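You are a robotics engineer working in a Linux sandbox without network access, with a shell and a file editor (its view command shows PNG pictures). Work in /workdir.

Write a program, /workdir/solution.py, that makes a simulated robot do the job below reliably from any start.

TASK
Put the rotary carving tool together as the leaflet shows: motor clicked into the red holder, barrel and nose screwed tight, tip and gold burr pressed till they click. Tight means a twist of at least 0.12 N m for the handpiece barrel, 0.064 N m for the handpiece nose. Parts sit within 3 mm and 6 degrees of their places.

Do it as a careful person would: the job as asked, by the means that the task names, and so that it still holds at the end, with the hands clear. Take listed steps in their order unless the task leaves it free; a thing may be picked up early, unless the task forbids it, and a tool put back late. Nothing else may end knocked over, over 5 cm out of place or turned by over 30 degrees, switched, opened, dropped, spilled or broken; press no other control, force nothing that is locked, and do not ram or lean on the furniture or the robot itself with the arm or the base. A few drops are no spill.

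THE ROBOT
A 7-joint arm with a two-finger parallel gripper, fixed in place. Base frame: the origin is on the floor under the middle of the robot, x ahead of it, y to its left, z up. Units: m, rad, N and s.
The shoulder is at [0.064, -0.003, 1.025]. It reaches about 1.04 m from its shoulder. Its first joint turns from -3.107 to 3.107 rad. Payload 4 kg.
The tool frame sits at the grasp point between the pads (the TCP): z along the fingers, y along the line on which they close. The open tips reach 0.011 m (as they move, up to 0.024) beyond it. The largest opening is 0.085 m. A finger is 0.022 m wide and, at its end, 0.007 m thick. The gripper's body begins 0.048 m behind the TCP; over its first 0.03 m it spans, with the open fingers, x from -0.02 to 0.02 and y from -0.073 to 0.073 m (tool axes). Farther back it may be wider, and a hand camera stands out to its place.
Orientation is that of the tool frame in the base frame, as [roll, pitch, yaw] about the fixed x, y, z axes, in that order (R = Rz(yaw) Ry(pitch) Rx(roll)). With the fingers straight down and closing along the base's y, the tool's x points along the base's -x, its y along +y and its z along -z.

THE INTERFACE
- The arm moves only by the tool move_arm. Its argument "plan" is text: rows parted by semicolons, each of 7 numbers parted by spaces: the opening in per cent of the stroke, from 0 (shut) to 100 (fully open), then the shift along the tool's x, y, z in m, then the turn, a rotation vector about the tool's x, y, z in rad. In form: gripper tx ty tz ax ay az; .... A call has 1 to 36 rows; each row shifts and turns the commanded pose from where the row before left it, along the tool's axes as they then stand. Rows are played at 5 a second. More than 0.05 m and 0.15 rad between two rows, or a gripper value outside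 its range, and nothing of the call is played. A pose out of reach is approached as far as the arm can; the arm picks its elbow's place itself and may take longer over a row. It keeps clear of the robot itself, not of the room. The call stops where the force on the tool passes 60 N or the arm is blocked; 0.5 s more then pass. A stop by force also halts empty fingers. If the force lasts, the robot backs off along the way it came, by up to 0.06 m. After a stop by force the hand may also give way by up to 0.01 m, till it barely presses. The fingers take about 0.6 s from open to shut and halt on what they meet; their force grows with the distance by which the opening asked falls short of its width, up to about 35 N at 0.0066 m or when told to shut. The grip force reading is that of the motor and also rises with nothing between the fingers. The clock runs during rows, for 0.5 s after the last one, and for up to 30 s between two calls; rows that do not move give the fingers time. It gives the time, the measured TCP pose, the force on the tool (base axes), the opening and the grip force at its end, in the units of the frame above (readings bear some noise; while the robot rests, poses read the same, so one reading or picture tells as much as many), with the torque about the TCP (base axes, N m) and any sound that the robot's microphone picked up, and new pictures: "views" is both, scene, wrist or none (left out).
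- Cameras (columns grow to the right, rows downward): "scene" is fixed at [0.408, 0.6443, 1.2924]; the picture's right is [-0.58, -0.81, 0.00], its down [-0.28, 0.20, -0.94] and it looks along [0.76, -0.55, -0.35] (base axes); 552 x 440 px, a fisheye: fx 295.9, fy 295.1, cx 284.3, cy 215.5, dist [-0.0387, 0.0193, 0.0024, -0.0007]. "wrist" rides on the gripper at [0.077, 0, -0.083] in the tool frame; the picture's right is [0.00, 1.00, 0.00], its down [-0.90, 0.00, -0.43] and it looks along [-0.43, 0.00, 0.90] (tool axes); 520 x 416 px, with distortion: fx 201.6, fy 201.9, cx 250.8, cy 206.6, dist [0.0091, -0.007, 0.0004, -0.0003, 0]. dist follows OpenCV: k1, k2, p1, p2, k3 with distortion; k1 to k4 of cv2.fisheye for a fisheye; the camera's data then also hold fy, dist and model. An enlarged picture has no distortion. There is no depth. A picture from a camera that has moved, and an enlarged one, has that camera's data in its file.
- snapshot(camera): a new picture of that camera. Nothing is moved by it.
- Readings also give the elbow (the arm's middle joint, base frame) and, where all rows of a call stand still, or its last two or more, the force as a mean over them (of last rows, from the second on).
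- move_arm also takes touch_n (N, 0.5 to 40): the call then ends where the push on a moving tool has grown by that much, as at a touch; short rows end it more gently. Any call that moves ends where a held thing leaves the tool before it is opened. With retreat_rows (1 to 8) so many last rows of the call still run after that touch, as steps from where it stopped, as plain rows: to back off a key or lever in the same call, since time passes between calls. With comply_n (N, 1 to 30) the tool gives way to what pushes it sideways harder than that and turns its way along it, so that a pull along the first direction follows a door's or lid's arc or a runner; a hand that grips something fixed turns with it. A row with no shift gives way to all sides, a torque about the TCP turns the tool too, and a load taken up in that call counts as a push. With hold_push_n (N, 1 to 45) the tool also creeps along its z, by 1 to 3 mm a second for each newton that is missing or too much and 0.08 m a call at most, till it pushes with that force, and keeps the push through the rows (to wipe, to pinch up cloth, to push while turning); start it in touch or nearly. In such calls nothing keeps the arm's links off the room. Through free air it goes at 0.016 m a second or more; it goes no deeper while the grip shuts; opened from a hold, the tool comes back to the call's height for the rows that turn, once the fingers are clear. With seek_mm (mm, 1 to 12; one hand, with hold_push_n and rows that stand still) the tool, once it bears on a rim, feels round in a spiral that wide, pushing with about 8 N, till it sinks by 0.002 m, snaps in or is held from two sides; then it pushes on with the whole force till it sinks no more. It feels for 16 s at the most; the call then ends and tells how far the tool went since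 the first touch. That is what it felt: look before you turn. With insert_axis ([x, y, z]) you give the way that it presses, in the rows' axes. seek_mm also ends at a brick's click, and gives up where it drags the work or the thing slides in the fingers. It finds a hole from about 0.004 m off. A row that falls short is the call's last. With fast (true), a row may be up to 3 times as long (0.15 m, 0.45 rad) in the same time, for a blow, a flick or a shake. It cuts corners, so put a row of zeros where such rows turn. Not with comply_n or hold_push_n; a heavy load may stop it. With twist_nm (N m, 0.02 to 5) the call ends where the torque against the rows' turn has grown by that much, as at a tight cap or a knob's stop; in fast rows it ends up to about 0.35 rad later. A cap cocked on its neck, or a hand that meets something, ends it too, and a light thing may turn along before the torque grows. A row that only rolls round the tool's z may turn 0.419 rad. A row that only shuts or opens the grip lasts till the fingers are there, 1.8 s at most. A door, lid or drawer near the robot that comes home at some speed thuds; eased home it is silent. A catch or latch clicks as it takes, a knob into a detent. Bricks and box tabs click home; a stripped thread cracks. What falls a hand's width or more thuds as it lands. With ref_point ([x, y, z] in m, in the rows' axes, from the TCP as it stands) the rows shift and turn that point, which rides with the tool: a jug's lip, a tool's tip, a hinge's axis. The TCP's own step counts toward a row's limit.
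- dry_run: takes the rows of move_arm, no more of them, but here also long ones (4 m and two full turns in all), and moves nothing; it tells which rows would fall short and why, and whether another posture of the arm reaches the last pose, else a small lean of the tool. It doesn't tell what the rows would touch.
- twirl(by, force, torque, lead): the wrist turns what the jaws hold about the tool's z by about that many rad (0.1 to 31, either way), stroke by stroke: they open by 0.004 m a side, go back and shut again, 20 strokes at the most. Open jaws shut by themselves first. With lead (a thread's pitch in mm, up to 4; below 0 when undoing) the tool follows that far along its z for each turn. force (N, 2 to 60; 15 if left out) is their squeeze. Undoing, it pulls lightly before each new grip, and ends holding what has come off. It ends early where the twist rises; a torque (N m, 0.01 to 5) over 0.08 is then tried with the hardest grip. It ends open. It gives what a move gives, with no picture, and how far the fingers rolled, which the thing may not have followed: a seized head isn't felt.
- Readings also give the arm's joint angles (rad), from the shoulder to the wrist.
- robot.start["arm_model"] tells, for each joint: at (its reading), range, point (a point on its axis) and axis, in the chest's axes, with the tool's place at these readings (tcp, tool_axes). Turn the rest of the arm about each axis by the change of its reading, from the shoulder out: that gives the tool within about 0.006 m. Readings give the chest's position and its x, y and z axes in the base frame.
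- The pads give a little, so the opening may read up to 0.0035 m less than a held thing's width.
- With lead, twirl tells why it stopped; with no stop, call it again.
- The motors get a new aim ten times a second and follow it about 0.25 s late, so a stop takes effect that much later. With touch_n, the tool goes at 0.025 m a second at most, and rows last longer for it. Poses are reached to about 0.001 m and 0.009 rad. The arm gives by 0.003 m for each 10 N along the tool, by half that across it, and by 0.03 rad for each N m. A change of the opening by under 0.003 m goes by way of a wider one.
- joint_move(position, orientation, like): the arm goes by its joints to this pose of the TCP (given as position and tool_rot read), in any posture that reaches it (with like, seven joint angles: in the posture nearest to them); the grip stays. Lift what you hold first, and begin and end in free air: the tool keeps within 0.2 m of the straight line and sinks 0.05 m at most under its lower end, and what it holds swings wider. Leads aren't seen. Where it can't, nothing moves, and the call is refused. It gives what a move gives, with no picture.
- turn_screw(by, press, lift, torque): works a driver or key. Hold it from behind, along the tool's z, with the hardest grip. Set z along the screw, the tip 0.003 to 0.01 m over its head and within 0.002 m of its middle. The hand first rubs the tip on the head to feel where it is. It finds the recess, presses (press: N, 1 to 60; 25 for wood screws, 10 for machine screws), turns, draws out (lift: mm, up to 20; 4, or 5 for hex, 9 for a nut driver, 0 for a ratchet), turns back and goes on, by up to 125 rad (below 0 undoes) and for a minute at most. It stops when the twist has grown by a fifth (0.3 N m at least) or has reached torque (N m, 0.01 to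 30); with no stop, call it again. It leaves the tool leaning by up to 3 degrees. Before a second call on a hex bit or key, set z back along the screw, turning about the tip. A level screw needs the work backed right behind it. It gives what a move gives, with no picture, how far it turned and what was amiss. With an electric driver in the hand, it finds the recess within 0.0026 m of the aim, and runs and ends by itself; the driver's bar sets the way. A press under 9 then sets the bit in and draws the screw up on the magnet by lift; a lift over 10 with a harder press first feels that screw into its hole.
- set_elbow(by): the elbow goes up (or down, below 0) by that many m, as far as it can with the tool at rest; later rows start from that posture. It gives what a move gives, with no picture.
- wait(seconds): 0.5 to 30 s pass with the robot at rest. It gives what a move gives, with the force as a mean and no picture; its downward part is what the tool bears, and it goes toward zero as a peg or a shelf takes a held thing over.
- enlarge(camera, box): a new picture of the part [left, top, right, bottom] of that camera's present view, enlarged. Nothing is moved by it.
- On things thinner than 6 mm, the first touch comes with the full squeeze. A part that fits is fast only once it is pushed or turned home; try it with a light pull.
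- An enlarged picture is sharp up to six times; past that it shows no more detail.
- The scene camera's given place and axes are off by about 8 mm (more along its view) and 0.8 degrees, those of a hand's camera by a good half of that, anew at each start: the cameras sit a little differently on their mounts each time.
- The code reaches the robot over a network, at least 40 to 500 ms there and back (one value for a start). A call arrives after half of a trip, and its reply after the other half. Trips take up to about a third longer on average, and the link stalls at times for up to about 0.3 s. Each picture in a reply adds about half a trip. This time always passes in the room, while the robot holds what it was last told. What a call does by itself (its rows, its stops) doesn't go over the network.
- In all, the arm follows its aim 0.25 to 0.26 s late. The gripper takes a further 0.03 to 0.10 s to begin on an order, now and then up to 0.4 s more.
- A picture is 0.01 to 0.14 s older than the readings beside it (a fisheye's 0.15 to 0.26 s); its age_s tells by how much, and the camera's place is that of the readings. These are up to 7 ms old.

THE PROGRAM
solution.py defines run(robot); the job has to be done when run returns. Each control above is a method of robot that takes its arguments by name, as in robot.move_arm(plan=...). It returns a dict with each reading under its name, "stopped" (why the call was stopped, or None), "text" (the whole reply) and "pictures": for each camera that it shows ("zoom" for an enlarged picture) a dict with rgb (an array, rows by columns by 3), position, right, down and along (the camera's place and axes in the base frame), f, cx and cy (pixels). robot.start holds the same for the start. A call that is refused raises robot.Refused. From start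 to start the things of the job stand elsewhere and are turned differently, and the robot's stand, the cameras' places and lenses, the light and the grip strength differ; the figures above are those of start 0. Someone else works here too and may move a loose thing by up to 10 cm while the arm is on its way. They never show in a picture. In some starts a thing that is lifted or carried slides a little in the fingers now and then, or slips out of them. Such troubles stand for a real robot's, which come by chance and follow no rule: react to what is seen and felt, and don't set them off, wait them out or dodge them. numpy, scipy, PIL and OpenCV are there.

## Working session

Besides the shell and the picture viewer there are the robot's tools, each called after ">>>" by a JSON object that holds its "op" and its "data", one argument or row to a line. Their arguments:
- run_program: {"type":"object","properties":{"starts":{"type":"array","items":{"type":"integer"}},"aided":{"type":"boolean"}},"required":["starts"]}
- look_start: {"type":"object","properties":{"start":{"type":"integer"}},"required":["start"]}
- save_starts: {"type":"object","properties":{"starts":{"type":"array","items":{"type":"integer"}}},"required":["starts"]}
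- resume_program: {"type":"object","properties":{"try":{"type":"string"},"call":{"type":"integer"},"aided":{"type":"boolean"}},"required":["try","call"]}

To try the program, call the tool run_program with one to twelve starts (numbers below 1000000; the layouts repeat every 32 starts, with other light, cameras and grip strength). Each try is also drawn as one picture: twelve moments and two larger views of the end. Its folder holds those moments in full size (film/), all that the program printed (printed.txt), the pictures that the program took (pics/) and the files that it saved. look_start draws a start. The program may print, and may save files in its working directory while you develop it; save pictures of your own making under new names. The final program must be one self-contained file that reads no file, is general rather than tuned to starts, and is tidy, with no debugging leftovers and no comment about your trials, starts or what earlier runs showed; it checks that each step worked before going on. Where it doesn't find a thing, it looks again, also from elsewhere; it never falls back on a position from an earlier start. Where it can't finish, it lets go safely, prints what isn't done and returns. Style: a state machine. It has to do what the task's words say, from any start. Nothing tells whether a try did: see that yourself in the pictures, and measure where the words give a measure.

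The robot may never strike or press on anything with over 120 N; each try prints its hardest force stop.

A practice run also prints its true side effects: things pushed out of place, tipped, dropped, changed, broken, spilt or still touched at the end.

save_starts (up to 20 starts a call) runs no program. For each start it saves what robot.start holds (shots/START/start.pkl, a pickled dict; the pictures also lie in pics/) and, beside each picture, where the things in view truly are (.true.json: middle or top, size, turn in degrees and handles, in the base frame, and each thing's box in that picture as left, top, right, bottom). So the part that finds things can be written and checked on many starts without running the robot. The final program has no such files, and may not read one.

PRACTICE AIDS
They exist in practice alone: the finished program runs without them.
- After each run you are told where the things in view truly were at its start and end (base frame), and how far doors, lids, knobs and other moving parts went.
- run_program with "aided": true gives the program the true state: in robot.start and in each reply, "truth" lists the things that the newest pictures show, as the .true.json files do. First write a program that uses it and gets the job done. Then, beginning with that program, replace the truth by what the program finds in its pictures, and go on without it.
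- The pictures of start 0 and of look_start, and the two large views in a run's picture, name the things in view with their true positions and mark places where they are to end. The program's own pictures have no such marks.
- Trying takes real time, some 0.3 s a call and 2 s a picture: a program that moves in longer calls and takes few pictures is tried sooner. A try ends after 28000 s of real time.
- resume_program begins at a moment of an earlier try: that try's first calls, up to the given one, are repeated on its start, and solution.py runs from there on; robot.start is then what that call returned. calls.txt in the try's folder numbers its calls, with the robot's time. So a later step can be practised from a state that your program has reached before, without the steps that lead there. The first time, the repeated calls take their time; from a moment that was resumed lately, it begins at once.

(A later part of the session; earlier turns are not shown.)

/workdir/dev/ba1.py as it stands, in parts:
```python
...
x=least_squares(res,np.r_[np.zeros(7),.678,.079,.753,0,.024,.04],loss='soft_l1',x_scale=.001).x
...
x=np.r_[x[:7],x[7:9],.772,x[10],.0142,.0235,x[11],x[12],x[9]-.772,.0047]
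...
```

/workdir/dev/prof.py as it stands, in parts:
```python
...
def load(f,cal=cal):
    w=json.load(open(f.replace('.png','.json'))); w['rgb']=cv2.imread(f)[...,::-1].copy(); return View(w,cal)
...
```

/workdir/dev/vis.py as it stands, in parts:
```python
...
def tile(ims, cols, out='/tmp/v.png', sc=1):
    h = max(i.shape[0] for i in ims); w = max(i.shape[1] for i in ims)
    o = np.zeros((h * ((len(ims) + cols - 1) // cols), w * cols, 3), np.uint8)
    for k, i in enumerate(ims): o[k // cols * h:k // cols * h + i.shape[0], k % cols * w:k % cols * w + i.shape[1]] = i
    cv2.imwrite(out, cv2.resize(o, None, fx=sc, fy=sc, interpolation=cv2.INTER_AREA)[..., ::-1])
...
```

```bash
cd /workdir && ls -la . src dev && cat src/a_geom.py src/b_shapes.py
```

```text
.:
total 56
drwxr-xr-x  8 agent agent  4096 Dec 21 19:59 .
drwxr-xr-x 22 root  root   4096 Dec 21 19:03 ..
drwxr-xr-x  2 agent agent  4096 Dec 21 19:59 dev
drwxr-xr-x  2 agent agent  4096 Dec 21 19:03 pics
drwxr-xr-x 20 agent agent  4096 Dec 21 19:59 runs
drwxr-xr-x 34 agent agent  4096 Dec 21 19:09 shots
-rw-r--r--  1 agent agent 20592 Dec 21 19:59 solution.py
drwxr-xr-x  2 agent agent  4096 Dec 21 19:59 src
drwxr-xr-x  3 agent agent  4096 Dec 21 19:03 start0

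dev:
total 80
drwxr-xr-x 2 agent agent 4096 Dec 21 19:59 .
drwxr-xr-x 8 agent agent 4096 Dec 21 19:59 ..
-rw-r--r-- 1 agent agent  770 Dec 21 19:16 ba0.py
-rw-r--r-- 1 agent agent 2263 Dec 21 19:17 ba1.py
-rw-r--r-- 1 agent agent 3233 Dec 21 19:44 base.py
-rw-r--r-- 1 agent agent  264 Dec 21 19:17 cal0_cam.npy
-rw-r--r-- 1 agent agent  264 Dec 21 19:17 cal0_read.npy
-rw-r--r-- 1 agent agent 2323 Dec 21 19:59 collect.py
-rw-r--r-- 1 agent agent  448 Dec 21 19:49 e1.py
-rw-r--r-- 1 agent agent   62 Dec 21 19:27 mk.sh
-rw-r--r-- 1 agent agent  537 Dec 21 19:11 mont.py
-rw-r--r-- 1 agent agent  230 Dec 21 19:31 pr.sh
-rw-r--r-- 1 agent agent 1358 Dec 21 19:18 prof.py
-rw-r--r-- 1 agent agent 2303 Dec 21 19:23 prof2.py
-rw-r--r-- 1 agent agent 1597 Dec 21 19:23 prof3.py
-rw-r--r-- 1 agent agent 1197 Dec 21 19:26 t1.py
-rw-r--r-- 1 agent agent  924 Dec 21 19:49 t2.py
-rw-r--r-- 1 agent agent 4614 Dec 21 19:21 vis.py
-rw-r--r-- 1 agent agent 1882 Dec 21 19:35 x.py

src:
total 40
drwxr-xr-x 2 agent agent 4096 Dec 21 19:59 .
drwxr-xr-x 8 agent agent 4096 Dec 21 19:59 ..
-rw-r--r-- 1 agent agent 2992 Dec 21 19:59 a_geom.py
-rw-r--r-- 1 agent agent 8589 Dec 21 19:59 b_shapes.py
-rw-r--r-- 1 agent agent  131 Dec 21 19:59 c_view.py
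-rw-r--r-- 1 agent agent 4507 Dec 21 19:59 d_arm.py
-rw-r--r-- 1 agent agent 2050 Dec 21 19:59 e_eye.py
"""Assemble the rotary carving tool in its red holder, in the order of the leaflet.

Every part is known by its turned profile.  The profile's edges are matched to enlarged
pictures of the hand camera, which is first calibrated on the holder.  A state machine
then takes each part through look, grasp, carry, insert, fasten and verify.
Units are m, rad and N; the profiles are written in mm.
"""
import itertools
import math
from dataclasses import dataclass, field

import cv2
import numpy as np
from scipy.spatial.transform import Rotation

MM = 0.001
UP = np.array([0.0, 0.0, 1.0])


# ---------------------------------------------------------------- geometry

def turn(vector):
    """Rotation matrix of a rotation vector."""
    return cv2.Rodrigues(np.asarray(vector, float))[0]


def turn_vector(matrix):
    return Rotation.from_matrix(matrix).as_rotvec()


def unit(vector):
    return vector / (np.linalg.norm(vector, axis=-1, keepdims=True) + 1e-12)


def wrap(angle, period=2 * math.pi):
    return (angle + period / 2) % period - period / 2


def swing(source, goal):
    """Shortest rotation vector that takes one unit vector to another."""
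    axis = np.cross(source, goal)
    return unit(axis) * math.atan2(np.linalg.norm(axis), source @ goal)


def grid(*axes):
    return np.stack(np.meshgrid(*axes, indexing='ij'), -1).reshape(-1, len(axes))


def span(half, step):
    count = int(round(half / step))
    return np.arange(-count, count + 1) * step


class Pose:
    """A rigid placement: position p and rotation matrix R."""

    def __init__(self, p, R=None):
        self.p = np.array(p, float)
        self.R = np.eye(3) if R is None else np.array(R, float)

    def __mul__(self, other):
        return Pose(self.apply(other.p), self.R @ other.R)

    def inverse(self):
        return Pose(-self.R.T @ self.p, self.R.T)

    def apply(self, points):
        return np.asarray(points, float) @ self.R.T + self.p

    def local(self, points):
        return (np.asarray(points, float) - self.p) @ self.R

    def shifted(self, offset):
        return Pose(self.p + offset, self.R)

    def turned(self, vector, pivot=None):
        Q = turn(vector)
        pivot = self.p if pivot is None else pivot
        return Pose(pivot + Q @ (self.p - pivot), Q @ self.R)

    @property
    def axis(self):
        return self.R[:, 2]

    @property
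    def tilt(self):
        return math.acos(np.clip(self.R[2, 2], -1, 1))

    @property
    def yaw(self):
        return math.atan2(self.R[1, 0], self.R[0, 0])


FINGERS_DOWN = np.diag([-1.0, 1.0, -1.0])


def hand_down(yaw, lean=0.0):
    """Tool rotation with the camera looking along `yaw` and the fingers leaning that way."""
    return turn([0, 0, yaw]) @ turn([0, -lean, 0]) @ FINGERS_DOWN


def split_hand(R):
    """Inverse of hand_down for any lean: (yaw, lean vector in the base frame)."""
    lean = swing(-UP, R[:, 2])
    flat = turn(-lean) @ R @ FINGERS_DOWN
    return math.atan2(flat[1, 0], flat[0, 0]), lean


# ---------------------------------------------------------------- shapes

def circle_edge(centre, radius, count):
    angle = (np.arange(count) + 0.5) * 2 * math.pi / count
    out = np.stack([np.cos(angle), np.sin(angle), 0 * angle], 1)
    return centre + radius * out, np.cross(UP, out)


def line_edge(start, end, count):
    part = (np.arange(count)[:, None] + 0.7) / (count + 0.4)
    return start + (end - start) * part, np.tile(unit(end - start), (count, 1))


def hexagon(radius, height, phase):
    angle = phase + np.arange(7) * math.pi / 3
    return np.stack([radius * np.cos(angle), radius * np.sin(angle), 0 * angle + height], 1)


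class Shape:
    """A solid of revolution about its z axis, with the foot at z = 0.

    profile: (radius, height) of the outline from the foot up; rims: (radius, height) of
    the circles that show as edges; marks: (colour, radius, height) of tell-tale bands.
    """

    def __init__(self, profile, rims, marks=()):
        self.profile = np.array(profile, float) * MM
        self.rims = np.array(rims, float).reshape(-1, 2) * MM
        self.marks = [(colour, r * MM, z * MM) for colour, r, z in marks]
        self.height = self.profile[-1, 1]
        self.radius = self.profile[:, 0].max()

    def radius_at(self, heights):
        levels = self.profile[:, 1] + np.arange(len(self.profile)) * 1e-9
        return np.interp(heights, levels, self.profile[:, 0], left=0, right=0)

    def hides(self, points, eye, margin=-0.15 * MM):
        """Which of the points (own frame) the solid hides from the eye."""
        way = unit(eye - points)
        nearest = -((points - UP * self.height / 2) * way).sum(1)
        reach = math.hypot(self.radius, self.height / 2) + MM
        steps = np.maximum(nearest[:, None] + span(reach, MM), 0.8 * MM)
        ray = points[:, None] + way[:, None] * steps[..., None]
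        radius = self.radius_at(ray[..., 2])
        return ((np.hypot(ray[..., 0], ray[..., 1]) < radius + margin) & (radius > 0)).any(1)

    def contours(self, eye, gap):
        """The lines along which the side turns away from the eye."""
        away, bearing = math.hypot(eye[0], eye[1]), math.atan2(eye[1], eye[0])
        found = []
        for (r0, z0), (r1, z1) in zip(self.profile[:-1], self.profile[1:]):
            if z1 - z0 < 1.5 * MM:
                continue
            cosine = (r0 + (r1 - r0) / (z1 - z0) * (eye[2] - z0)) / max(away, 1e-6)
            if abs(cosine) > 0.95:
                continue
            count = max(1, round((z1 - z0) * away / np.linalg.norm(eye) / gap))
            for angle in (bearing + math.acos(cosine), bearing - math.acos(cosine)):
                out = np.array([math.cos(angle), math.sin(angle), 0])
                found.append(line_edge(r0 * out + z0 * UP, r1 * out + z1 * UP, count))
        return found

    def extras(self, eye, gap):
        return []

    def edges(self, eye):
        """Points and tangents (own frame) of all edges that the eye can see."""
        gap = float(np.clip(math.sqrt(self.radius * self.height) / 16, 0.7 * MM, 1.8 * MM))
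        found = self.contours(eye, gap) + self.extras(eye, gap)
        found += [circle_edge(z * UP, r, max(10, round(5.5 * r / gap))) for r, z in self.rims]
        points, tangents = (np.concatenate(column) for column in zip(*found))
        seen = ~self.hides(points, eye)
        return points[seen], tangents[seen]


class KeyedMotor(Shape):
    """The motor with the edges of its hexagonal foot; a flat faces along its x."""

    def extras(self, eye, gap):
        corners = hexagon(13.8 * MM, 0, math.pi / 6)
        facing = [(eye - a) @ (a + b) > 0 for a, b in zip(corners[:-1], corners[1:])]
        found = []
        for k in range(6):
            if facing[k]:
                found.append(line_edge(corners[k], corners[k + 1], 10))
            if facing[k] or facing[k - 1]:
                found.append(line_edge(corners[k], corners[k] + UP * 19 * MM, 10))
        return found


class BallBurr(Shape):
    BALL, RADIUS = 47 * MM, 5.05 * MM

    def extras(self, eye, gap):
        points, tangents = circle_edge(np.zeros(3), self.RADIUS, 30)
        facing = turn(swing(UP, unit(eye - self.BALL * UP)))
        return [(points @ facing.T + self.BALL * UP, tangents @ facing.T)]


class Holder(Shape):
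    """The red holder; its x is the plate's long side and faces a flat of the socket."""

    def contours(self, eye, gap):
        return []

    def extras(self, eye, gap):
        corners = hexagon(14.25 * MM, self.height, math.pi / 6)
        socket = [line_edge(a, b, 9) for a, b in zip(corners[:-1], corners[1:])]
        bolts = [circle_edge(np.array([x, y, 14.75]) * MM, 4.35 * MM, 14)
                 for x in (-38, 38) for y in (-22, 22)]
        return socket + bolts


HOLDER = Holder([(22.4, 0), (22.4, 33)], [(22.4, 33)])
PLATE = np.array([46, 30, 12]) * MM         # half length, half width and height
BLOCK = np.array([58, 22, 20]) * MM

MOTOR_FORM = ([(11.9, 0), (11.9, 1), (11.9, 1), (13.8, 20.5), (13.8, 58), (14, 58), (14, 62),
               (9, 62), (9, 68.5), (2.5, 69), (2.5, 78.5), (1.9, 79)],
              [(14, 58), (13.9, 62), (9, 62.1), (8.6, 68.9), (2.5, 69.1), (2.2, 78.8)],
              [('dark', 13.8, 28), ('dark', 13.8, 40), ('dark', 13.8, 52)])
MOTOR = Shape(*MOTOR_FORM)
KEYED_MOTOR = KeyedMotor(*MOTOR_FORM)
COUPLING = Shape([(6.45, 0), (6.45, 20)], [(6.4, 0.3), (6.3, 19.8), (3.3, 20)],
                 [('cream', 4.8, 20), ('cream', 6.4, 15)])
SPINDLE = Shape([(2.5, 0), (2.5, 9), (6.5, 9), (6.5, 15), (5, 15), (5, 24), (6.5, 24),
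                 (6.5, 29), (3.5, 32.3), (3.5, 77)],
                [(6.5, 10.3), (6.5, 13.7), (6.5, 25), (6.5, 28), (3.4, 76.9), (2.6, 77)],
                [('gold', 6.5, 12), ('gold', 6.5, 26.5)])
BARREL = Shape([(14, 0), (14, 9.4), (10.7, 9.5), (10.7, 40), (9, 40.5), (9, 47.3), (8.3, 48)],
               [(13.9, 0.3), (13.9, 9.2), (10.7, 9.6), (10.6, 40.1), (8.4, 48), (7, 48)],
               [('dark', 14, 5), ('light', 10.7, 22), ('light', 10.7, 32)])
RING = Shape([(13.5, 0), (13.5, 29)], [(13.3, 0.4), (13.3, 28.7), (10.8, 28.7)],
             [('dark', 13.5, 8), ('dark', 13.5, 16), ('dark', 13.5, 24)])
NOSE = Shape([(12.85, 0), (12.85, 8.5), (10.4, 15.5), (7.65, 46), (5.05, 46), (5.05, 50)],
             [(12.8, 0.3), (7.6, 46), (5, 50), (3.9, 50)],
             [('dark', 12.8, 5), ('dark', 9.9, 22), ('dark', 8.4, 38)])
TIP = Shape([(7.6, 0), (7.6, 8), (5.6, 10)], [(7.55, 0.2), (7.6, 8), (5.6, 10), (4, 10)])
BURR = BallBurr([(1.45, 0), (1.45, 42.2), (3.2, 43.2), (4.4, 44.6), (4.9, 46), (5, 47),
                 (4.9, 48), (4.4, 49.4), (3.2, 50.8), (0.1, 52)], [],
                [('gold', 4.6, 49), ('gold', 3.2, 50.8)])


# ---------------------------------------------------------------- the hand's own shape

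STROKE = 0.085


def finger_reach(width):
    """How far the fingertips stand beyond the TCP at this opening."""
    return math.sqrt(0.0571 ** 2 - (width / 2 - 0.0049) ** 2) - 0.0328


def hand_boxes(width):
    """Boxes (low corner, high corner; tool frame) of the fingers and the palm."""
    tip, inner = finger_reach(width), width / 2
    finger = [((-0.011, inner, tip - 0.038), (0.011, inner + 0.0075, tip)),
              ((-0.008, inner + 0.007, tip - 0.038), (0.008, inner + 0.016, tip - 0.003)),
              ((-0.014, inner + 0.001, tip - 0.056), (0.014, inner + 0.030, tip - 0.035)),
              ((-0.020, 0.006 + inner / 2, -0.078), (0.020, 0.050 + 0.55 * inner, tip - 0.046))]
    boxes = []
    for (x0, y0, z0), (x1, y1, z1) in finger:
        boxes += [((x0, y0, z0), (x1, y1, z1)), ((x0, -y1, z0), (x1, -y0, z1))]
    return np.array(boxes + [((-0.020, -0.045, -0.078), (0.020, 0.045, -0.048))])


WRIST_BOXES = np.array([((-0.045, -0.062, -0.150), (0.045, 0.062, -0.075)),
                        ((-0.050, -0.050, -0.360), (0.050, 0.050, -0.150)),
                        ((0.040, -0.028, -0.135), (0.112, 0.028, -0.066))])


def boxes_hide(boxes, points, eye):
    """Which points lie behind one of the boxes as seen from the eye (all in one frame)."""
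    way = points - eye
    way = np.where(np.abs(way) < 1e-9, 1e-9, way)[:, None, None]
    ends = (boxes[None] - eye) / way
    enter, leave = ends.min(2).max(2), ends.max(2).min(2)
    return ((enter < leave) & (enter < 1) & (leave > 0)).any(1)


def box_distance(boxes, points):
    """Distance from each point to the nearest box."""
    outside = np.maximum(boxes[None, :, 0] - points[:, None], points[:, None] - boxes[None, :, 1])
    return np.linalg.norm(np.maximum(outside, 0), axis=2).min(1)
```

```bash
cd /workdir && cat src/c_view.py src/d_arm.py src/e_eye.py dev/collect.py dev/vis.py dev/mont.py
```

```text
class View:
    def __init__(self, picture, tool, width, mount, scale): self.picture, self.tool, self.width = picture, tool, width


# ---------------------------------------------------------------- arm

class Arm:
    """Moves the tool to poses of the base frame and keeps the latest readings."""

    ROLL_LIMIT = 2.85       # of the last joint, with a margin
    REACH = 0.722           # from the shoulder to the wrist, with the elbow still bent
    WRIST = 0.3095          # from the TCP back to the wrist
    ROW_TURN = 0.14

    def __init__(self, robot):
        self.robot = robot
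        self.opening = STROKE
        self.heard = ''
        self.aim = None
        self.take(robot.start)
        model = robot.start['arm_model']
        chest = np.array(robot.start['chest position'])
        self.shoulder = chest + [*model['point'][0][:2], model['point'][1][2]]

    def take(self, reply):
        self.reply = reply
        self.stopped = reply['stopped']
        self.tool = Pose(reply['position'], Rotation.from_euler('xyz', reply['tool_rot']).as_matrix())
        self.width = reply['gripper_width']
        self.roll = reply['joint angles'][6]
        self.force = np.array(reply.get('mean force', reply['ft_force']), float)
        self.heard += ' '.join(line for line in reply['text'].split('\n') if line.startswith('heard'))
        if self.aim is None or np.linalg.norm(turn_vector(self.aim @ self.tool.R.T)) > 0.011:
            self.aim = self.tool.R

    def bearing(self, point):
        return math.atan2(point[1] - self.shoulder[1], point[0] - self.shoulder[0])

    def stretch(self, pose):
        """Distance from the shoulder to the wrist with the tool at this pose."""
        return np.linalg.norm(pose.p - self.WRIST * pose.axis - self.shoulder)

    def roll_at(self, pose):
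        """Expected angle of the last joint at this pose, and the yaw change that leads there."""
        change = split_hand(pose.R)[0] - split_hand(self.aim)[0]
        swept = self.bearing(pose.p) - self.bearing(self.tool.p)
        roll = wrap(self.roll + change - swept)
        return roll, roll - self.roll + swept

    def reaches(self, pose):
        return self.stretch(pose) <= self.REACH and abs(self.roll_at(pose)[0]) <= self.ROLL_LIMIT

    def play(self, steps, **options):
        """Play rows of (shift, turn) at the present opening; ends at the first stop."""
        percent = 100 * float(np.clip(self.opening / STROKE, 0, 1))
        for first in range(0, len(steps), 36):
            rows = steps[first:first + 36]
            for row in rows:
                self.aim = self.aim @ turn(row[3:])
            plan = '; '.join(' '.join('%.5f' % v for v in (percent, *row)) for row in rows)
            self.take(self.robot.move_arm(plan=plan, **options))
            if self.stopped:
                break
        return not self.stopped

    def move(self, goal, step=0.04, rest=0, **options):
        """Go in a straight line, rolling the way that the last joint allows."""
        yaw, lean = split_hand(self.aim)
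        goal_yaw, goal_lean = split_hand(goal.R)
        change = wrap(goal_yaw - yaw)
        if abs(change) > 0.2:
            change = self.roll_at(goal)[1]
        way = goal.p - self.tool.p
        angle = abs(change) + np.linalg.norm(goal_lean - lean)
        count = max(1, math.ceil(np.linalg.norm(way) / step), math.ceil(angle / self.ROW_TURN))
        weights = [1.0] if count == 1 else [0.4] + [1.0] * (count - 1) + [0.6]
        rows, R, done = [], self.aim, 0.0
        for weight in weights:
            share = weight / count
            done += share
            following = turn(lean + (goal_lean - lean) * done) @ hand_down(yaw + change * done)
            rows.append([*(R.T @ way * share), *turn_vector(R.T @ following)])
            R = following
        return self.play(rows + [[0] * 6] * rest, **options)

    def shift(self, offset, **options):
        return self.move(Pose(self.tool.p + offset, self.aim), **options)

    def settle(self, goal, point=(0, 0, 0), tolerance=0.4 * MM, tries=8):
        """Correct until a point that rides with the tool lies where the goal puts it."""
        self.move(goal, step=0.02, rest=2)
        for _ in range(tries):
            error = goal.apply(point) - self.tool.apply(point)
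            if math.hypot(error[0], error[1]) <= tolerance and abs(error[2]) <= 0.8 * MM:
                break
            self.shift(error, rest=2)
        return np.linalg.norm(goal.apply(point) - self.tool.apply(point)) < 2 * MM

    def grip(self, opening, rest=2):
        self.opening = opening
        self.play([[0] * 6] * (1 + rest))


# ---------------------------------------------------------------- hand camera

class Eye:
    """The hand camera: its mount on the tool, and enlarged pictures of places."""

    def __init__(self, robot, arm):
        self.robot, self.arm = robot, arm
        self.lens = robot.start['pictures']['wrist']
        u, _, vt = np.linalg.svd(np.stack([self.lens[k] for k in ('right', 'down', 'along')], 1))
        self.mount = arm.tool.inverse() * Pose(self.lens['position'], u @ vt)
        self.scale = 1.0

    def view(self, picture):
        return View(picture, self.arm.tool, self.arm.width, self.mount, self.scale)

    def wide(self):
        return self.view(self.robot.snapshot(camera='wrist')['pictures']['wrist'])

    def zoom(self, points, margin=0.0):
        """Enlarge the part of the view that holds the points and a margin (m) around them."""
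        rows, columns = self.lens['rgb'].shape[:2]
        seen = (self.arm.tool * self.mount).local(np.atleast_2d(points))
        depth = np.maximum(seen[:, 2:], 0.02)
        pixels = seen[:, :2] / depth * self.lens['f'] + [self.lens['cx'], self.lens['cy']]
        border = margin * self.lens['f'] / depth
        low, high = (pixels - border).min(0), (pixels + border).max(0)
        share = float(np.clip(((high - low) / [columns, rows]).max(), 1 / 6, 0.8))
        size = np.round(share * np.array([columns, rows]))
        corner = np.round(np.clip((low + high - size) / 2, 0, [columns, rows] - size))
        box = [int(v) for v in (*corner, *(corner + size))]
        return self.view(self.robot.enlarge(camera='wrist', box=box)['pictures']['zoom'])

    def pose_to_see(self, point, height, yaw, lean=0.0, ahead=0.0):
        """Tool pose at this TCP height whose camera looks at the point, `ahead` rad off its axis."""
        R = hand_down(yaw, lean)
        sight = R @ self.mount.R @ [0, math.sin(ahead), math.cos(ahead)]
        offset = R @ self.mount.p
        camera = point + sight * (height + offset[2] - point[2]) / sight[2]
        return Pose(camera - offset, R)

def run(robot):
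    import pickle, time
    arm = Arm(robot); eye = Eye(robot, arm); D = dict(mount=(eye.mount.p, eye.mount.R), truth={})
    def rec(tag, v):
        D.setdefault(tag, []).append((v.picture, v.tool.p, v.tool.R, v.width))
        for t in arm.reply.get('truth', []): D['truth'][t['name']] = t
    def say(tag): print(tag, arm.tool.p, arm.reply['joint angles'], arm.reply['elbow'], arm.stopped)
    cs = []
    for y in (0.1, -0.1):
        arm.move(Pose([0.50, y, 1.08], hand_down(arm.bearing([0.5, y]) - 0.35)), rest=2); say('over')
        v = eye.wide(); rec('wide', v)
        im = v.picture['rgb'].astype(float); red = ((im[..., 0] - im[..., 1]) / (im.sum(2) + 1) > 0.15).astype(np.uint8)
        n, lab, st, ce = cv2.connectedComponentsWithStats(red); cam = v.tool * eye.mount; best = None
        for k in range(1, n):
            if 300 < st[k, 4] < 3500:
                ring = (cv2.dilate((lab == k).astype(np.uint8), np.ones((13, 13))) > 0) & (lab != k)
                blue = (im[ring][:, 2] > im[ring][:, 0]).mean()
                r = cam.R @ [(ce[k, 0] - 250.8) / 201.6, (ce[k, 1] - 206.6) / 201.6, 1]
                if best is None or blue > best[0]: best = (blue, cam.p + r * (0.755 - cam.p[2]) / r[2])
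        if best: cs.append(best)
    H = max(cs, key=lambda c: c[0])[1]; print(cs)
    az = arm.bearing(H)
    for yaw, lean, h in [(-0.5, 0.3, 0.11), (-1.7, 0, 0.11), (-3.0, -0.25, 0.12), (-4.5, 0, 0.11), (-2.0, 0.0, 0.19)]:
        arm.move(eye.pose_to_see(H, H[2] + h, az + yaw, lean, -0.03), rest=4); say('cal')
        rec('cal', eye.zoom(H, 0.062))
    e1 = np.array([math.cos(az), math.sin(az), 0]); e2 = np.cross(UP, e1); T = np.array([H[0], H[1], 0.74])
    for side, yaw in ((0.0, -0.4), (0.12, -1.0)):
        arm.move(eye.pose_to_see(T + side * e2, 1.03, az + yaw, 0, -0.3), rest=3); say('survey')
        for u in (-0.11, 0.11):
            for w in (-0.19, 0, 0.19):
                c = T + u * e1 + w * e2
                rec('survey', eye.zoom([c + a * 0.11 * e1 + b * 0.10 * e2 + z * UP for a in (-1, 1) for b in (-1, 1) for z in (0, 0.06)], 0.01))
        rec('wide', eye.wide())
        arm.play([[0] * 6], views='wrist'); rec('x', eye.view(arm.reply['pictures']['wrist']))
    arm.take(robot.set_elbow(by=0.2)); say('elbow')
    pickle.dump(D, open('d.pkl', 'wb'))
import numpy as np, cv2, pickle, math
from scipy.spatial.transform import Rotation as Rot
from scipy.optimize import least_squares
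np.set_printoptions(suppress=True,linewidth=200,precision=3)
def rv(v): return cv2.Rodrigues(np.asarray(v,float))[0]
class View:
    def __init__(s, pic, cal=np.zeros(7)):
        s.rgb = pic['rgb']; s.img = cv2.GaussianBlur(np.sqrt(pic['rgb'].astype(np.float32) + 4) * 12, (0, 0), 0.8)
        s.c0 = np.array(pic['position'], float)
        u, _, vt = np.linalg.svd(np.stack([pic['right'], pic['down'], pic['along']], 1)); s.R0 = u @ vt
        s.f0, s.cx, s.cy = pic['f'], pic['cx'], pic['cy']; s.h, s.w = s.rgb.shape[:2]
        s.set(cal)
    def set(s, cal):
        s.c = s.c0 + s.R0 @ cal[:3]; s.R = s.R0 @ rv(cal[3:6]); s.f = s.f0 * (1 + cal[6])
    def proj(s, P):
        q = (P - s.c) @ s.R
        return q[..., :2] / q[..., 2:] * s.f + [s.cx, s.cy]
    def ray(s, uv):
        uv = np.asarray(uv, float)
        return np.concatenate([(uv - [s.cx, s.cy]) / s.f, np.ones(uv.shape[:-1] + (1,))], -1) @ s.R.T
    def back(s, uv, z):
        d = s.ray(uv); return s.c + d * ((z - s.c[2]) / d[..., 2:])
    def normals(s, P, T):
        uv = s.proj(P); t = s.proj(P + 1e-4 * T) - uv; t /= np.linalg.norm(t, axis=1, keepdims=True) + 1e-12
        return uv, np.stack([t[:, 1], -t[:, 0]], 1)
    def profile(s, uv, n, L):
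        k = np.arange(-L - 1, L + 1.01, 0.5); t = np.stack([-n[:, 1], n[:, 0]], 1); acc = 0
        for o in (-1.5, 0, 1.5):
            q = (uv[:, None] + n[:, None] * k[None, :, None] + o * t[:, None]).astype(np.float32)
            acc = acc + cv2.remap(s.img, q[..., 0], q[..., 1], cv2.INTER_LINEAR, borderMode=cv2.BORDER_REPLICATE)
        return k[2:-2], np.linalg.norm(acc[:, 4:] - acc[:, :-4], axis=2) / 6
    def snap(s, P, T, L):
        uv, n = s.normals(P, T); k, g = s.profile(uv, n, L)
        sc = g * np.exp(-0.5 * (k / (0.8 * L)) ** 2)
        peak = np.zeros_like(g, bool); peak[:, 1:-1] = (g[:, 1:-1] >= g[:, :-2]) & (g[:, 1:-1] >= g[:, 2:])
        j = np.clip((sc * peak).argmax(1), 1, len(k) - 2); i = np.arange(len(uv))
        a, b, c = g[i, j - 1], g[i, j], g[i, j + 1]
        d = k[j] + 0.25 * (a - c) / np.minimum(a - 2 * b + c, -1e-6)
        ok = peak[i, j] & (b > 1.5) & (uv[:, 0] > 3) & (uv[:, 1] > 3) & (uv[:, 0] < s.w - 4) & (uv[:, 1] < s.h - 4)
        return uv + n * np.where(ok, d, 0)[:, None], n, ok * np.minimum(b / 6, 1)
def circle(c, r, n):
    a = np.arange(n) * 2 * np.pi / n; e = np.stack([np.cos(a), np.sin(a), 0 * a], 1)
    return c + r * e, np.stack([-e[:, 1], e[:, 0], 0 * a], 1)
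def seg(a, b, n, m=0.12):
    a, b = np.array(a, float), np.array(b, float); t = np.linspace(m, 1 - m, n)[:, None]
    return a + (b - a) * t, np.tile((b - a) / np.linalg.norm(b - a), (n, 1))
def cat(L): return np.concatenate([x[0] for x in L]), np.concatenate([x[1] for x in L])
def draw(v, Ps, name=None, sc=1):
    im = cv2.resize(v.rgb, None, fx=sc, fy=sc, interpolation=cv2.INTER_CUBIC)
    for p in (v.proj(Ps) + .5) * sc - .5:
        if np.all(np.abs(p) < 1e4): cv2.circle(im, (int(p[0] * 16), int(p[1] * 16)), 12, (0, 255, 0), -1, cv2.LINE_AA, 4)
    return im
def tile(ims, cols, out='/tmp/v.png', sc=1):
    h = max(i.shape[0] for i in ims); w = max(i.shape[1] for i in ims)
    o = np.zeros((h * ((len(ims) + cols - 1) // cols), w * cols, 3), np.uint8)
    for k, i in enumerate(ims): o[k // cols * h:k // cols * h + i.shape[0], k % cols * w:k % cols * w + i.shape[1]] = i
    cv2.imwrite(out, cv2.resize(o, None, fx=sc, fy=sc, interpolation=cv2.INTER_AREA)[..., ::-1])
def lathe(prof, rims, C, gap=0.0012):
    """prof: (r,z) outline going up; rims: (r,z) circles; C camera in part frame"""
    prof = np.asarray(prof, float); rho = np.hypot(C[0], C[1]); pc = math.atan2(C[1], C[0]); L = []
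    for (r0, z0), (r1, z1) in zip(prof[:-1], prof[1:]):
        if z1 - z0 < 0.0015: continue
        k = (r0 + (r1 - r0) / (z1 - z0) * (C[2] - z0)) / rho
        if abs(k) < 0.98:
            for a in (pc + math.acos(k), pc - math.acos(k)):
                e = np.array([math.cos(a), math.sin(a)])
                L.append(seg([*(r0 * e), z0], [*(r1 * e), z1], 8))
    for r, z in rims: L.append(circle(np.array([0, 0, z]), r, 32))
    return cat(L)
def lathe_vis(prof, P, C):
    prof = np.asarray(prof, float)
    d = C - P; d /= np.linalg.norm(d, axis=1, keepdims=True)
    Q = P[:, None] + d[:, None] * np.arange(0.0008, 0.07, 0.001)[None, :, None]
    R = np.interp(Q[..., 2], prof[:, 1] + np.arange(len(prof)) * 1e-9, prof[:, 0], left=0, right=0)
    return ~(np.hypot(Q[..., 0], Q[..., 1]) < R - 0.00015).any(1)
import sys,glob
from PIL import Image
def mont(fs,cols,rot=0,scale=1,out='/tmp/v.png'):
    ims=[Image.open(f).convert('RGB').rotate(rot) for f in fs]
    w=int(max(i.width for i in ims)*scale);h=int(max(i.height for i in ims)*scale)
    o=Image.new('RGB',(w*cols,h*((len(ims)+cols-1)//cols)))
    for k,i in enumerate(ims): o.paste(i.resize((int(i.width*scale),int(i.height*scale)),Image.LANCZOS),(k%cols*w,k//cols*h))
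    o.save(out)
if __name__=='__main__':
    mont(sys.argv[4:],int(sys.argv[1]),int(sys.argv[2]),float(sys.argv[3]))
```

```bash
cd /workdir && cat > dev/look1.py <<'E'
import pickle,sys,numpy as np,cv2
sys.path.insert(0,'dev')
from vis import tile
for s in (1,8,14,17):
    D=pickle.load(open(f'runs/017_start{s}/d.pkl','rb'))
    ims=[x[0]['rgb'][::-1,::-1] for k in ('wide','cal','survey') for x in D[k]]
    tile(ims,7,out=f'/tmp/v{s}.png',sc=0.55)
    print(s,len(ims),list(D['truth'].keys()))
print(D['truth']['gold ball burr'])
print({k:v for k,v in D['cal'][0][0].items() if k!='rgb'})
E
python3 dev/look1.py; cat dev/ba1.py
```

```text
1 21 ['drive coupling', 'collet spindle', 'ribbed lock ring', 'handpiece motor', 'handpiece barrel', 'handpiece nose', 'nose tip', 'gold ball burr', 'burr block', 'blue taper burr', 'carving tool leaflet', 'blue plug']
8 21 ['drive coupling', 'collet spindle', 'ribbed lock ring', 'handpiece motor', 'handpiece barrel', 'handpiece nose', 'nose tip', 'gold ball burr', 'burr block', 'carving tool leaflet', 'blue plug', 'blue taper burr']
14 21 ['drive coupling', 'collet spindle', 'ribbed lock ring', 'handpiece motor', 'handpiece barrel', 'handpiece nose', 'nose tip', 'gold ball burr', 'blue taper burr', 'burr block', 'carving tool leaflet', 'blue plug']
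17 21 ['drive coupling', 'collet spindle', 'ribbed lock ring', 'handpiece motor', 'handpiece barrel', 'handpiece nose', 'nose tip', 'burr block', 'gold ball burr', 'blue taper burr', 'carving tool leaflet', 'blue plug']
{'name': 'gold ball burr', 'centre': [0.825, 0.087, 0.77], 'size': [0.01, 0.01, 0.052], 'yaw': -35.0, 'tilt': 0, 'foot_top_z': [0.744, 0.796]}
{'position': array([0.449, 0.177, 0.925]), 'right': array([0.237, 0.972, 0.004]), 'down': array([ 0.713, -0.177,  0.678]), 'along': array([ 0.66 , -0.158, -0.735]), 'f': 749.9, 'cx': 262.8, 'cy': 236.7, 'age_s': 0.088}
import sys; sys.path.insert(0,'dev')
from vis import *
from base import rot_of
D=pickle.load(open('runs/006_start0/cal.pkl','rb'))
use=sys.argv[1]
V=[]
Rn=np.array([[0,1,0],[-0.9025,0,-0.4307],[-0.4307,0,0.9025]]).T
for l,w,z in D:
    w=dict(w)
    if use=='read':
        R=rot_of(l); w['position']=l['position']+R@[0.077,0,-0.083]; w['right'],w['down'],w['along']=(R@Rn).T
    V.append(View(w))
obs=[]
for i,v in enumerate(V):
    im=v.rgb.astype(np.float32)
    red=((im[...,0]-im[...,1])/(im.sum(2)+1)>0.2).astype(np.uint8)
    n,lab,st,ce=cv2.connectedComponentsWithStats(1-red)
    for k in range(1,n):
        x,y,ww,h,a=st[k]
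        if 300<a<2000 and x>0 and y>0 and x+ww<519 and y+h<416:
            P=v.back(ce[k],0.753)-[.678,.079,0]
            if abs(abs(P[0])-.024)<.01 and abs(abs(P[1])-.04)<.01: obs.append((i,ce[k],np.sign(P[:2])))
def res(x):
    for v in V: v.set(x[:7])
    return np.concatenate([V[i].proj(x[7:10]+rv([0,0,x[10]])@[s[0]*x[11],s[1]*x[12],0])-uv for i,uv,s in obs]+[x[6:7]*100])
x=least_squares(res,np.r_[np.zeros(7),.678,.079,.753,0,.024,.04],loss='soft_l1',x_scale=.001).x
print(x*1e3,np.std(res(x)))
# edges
def model(g):
    x,y,z,yaw,rh,rb,bx,by,bz,br=g; L=[]
    c=[[rh*np.cos(k*np.pi/3),rh*np.sin(k*np.pi/3),0] for k in np.arange(7)]
    for k in range(6): L.append(seg(c[k],c[k+1],10))
    L.append(circle(np.zeros(3),rb,60))
    for sx in(-1,1):
        for sy in(-1,1): L.append(circle(np.array([sx*bx,sy*by,bz]),br,16))
    P,T=cat(L); R=rv([0,0,yaw]); return P@R.T+[x,y,z],T@R.T
x=np.r_[x[:7],x[7:9],.772,x[10],.0142,.0235,x[11],x[12],x[9]-.772,.0047]
for L in (8,8,6,4,3,2,2):
    for v in V: v.set(x[:7])
    P,T=model(x[7:]); M=[v.snap(P,T,L) for v in V]
    def res(x):
        P,T=model(x[7:]); o=[]
        for v,(q,n,w) in zip(V,M):
            v.set(x[:7]); o.append(((v.proj(P)-q)*n).sum(1)*w)
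        return np.concatenate(o+[x[6:7]*100])
    x=least_squares(res,x,loss='soft_l1',f_scale=.5,x_scale=.001).x
    print(L,x*1e3,np.std(res(x)))
P,T=model(x[7:])
for v,(q,n,w) in zip(V,M):
    r=((v.proj(P)-q)*n).sum(1); s=np.linalg.lstsq(n[:120]*w[:120,None],r[:120]*w[:120],rcond=None)[0]; print(s, s/v.f*np.linalg.norm(v.c-x[7:10])*1e3)
tile([draw(v,P) for v in V[:6]],3)
np.save('dev/cal0_%s.npy'%use,x)
```

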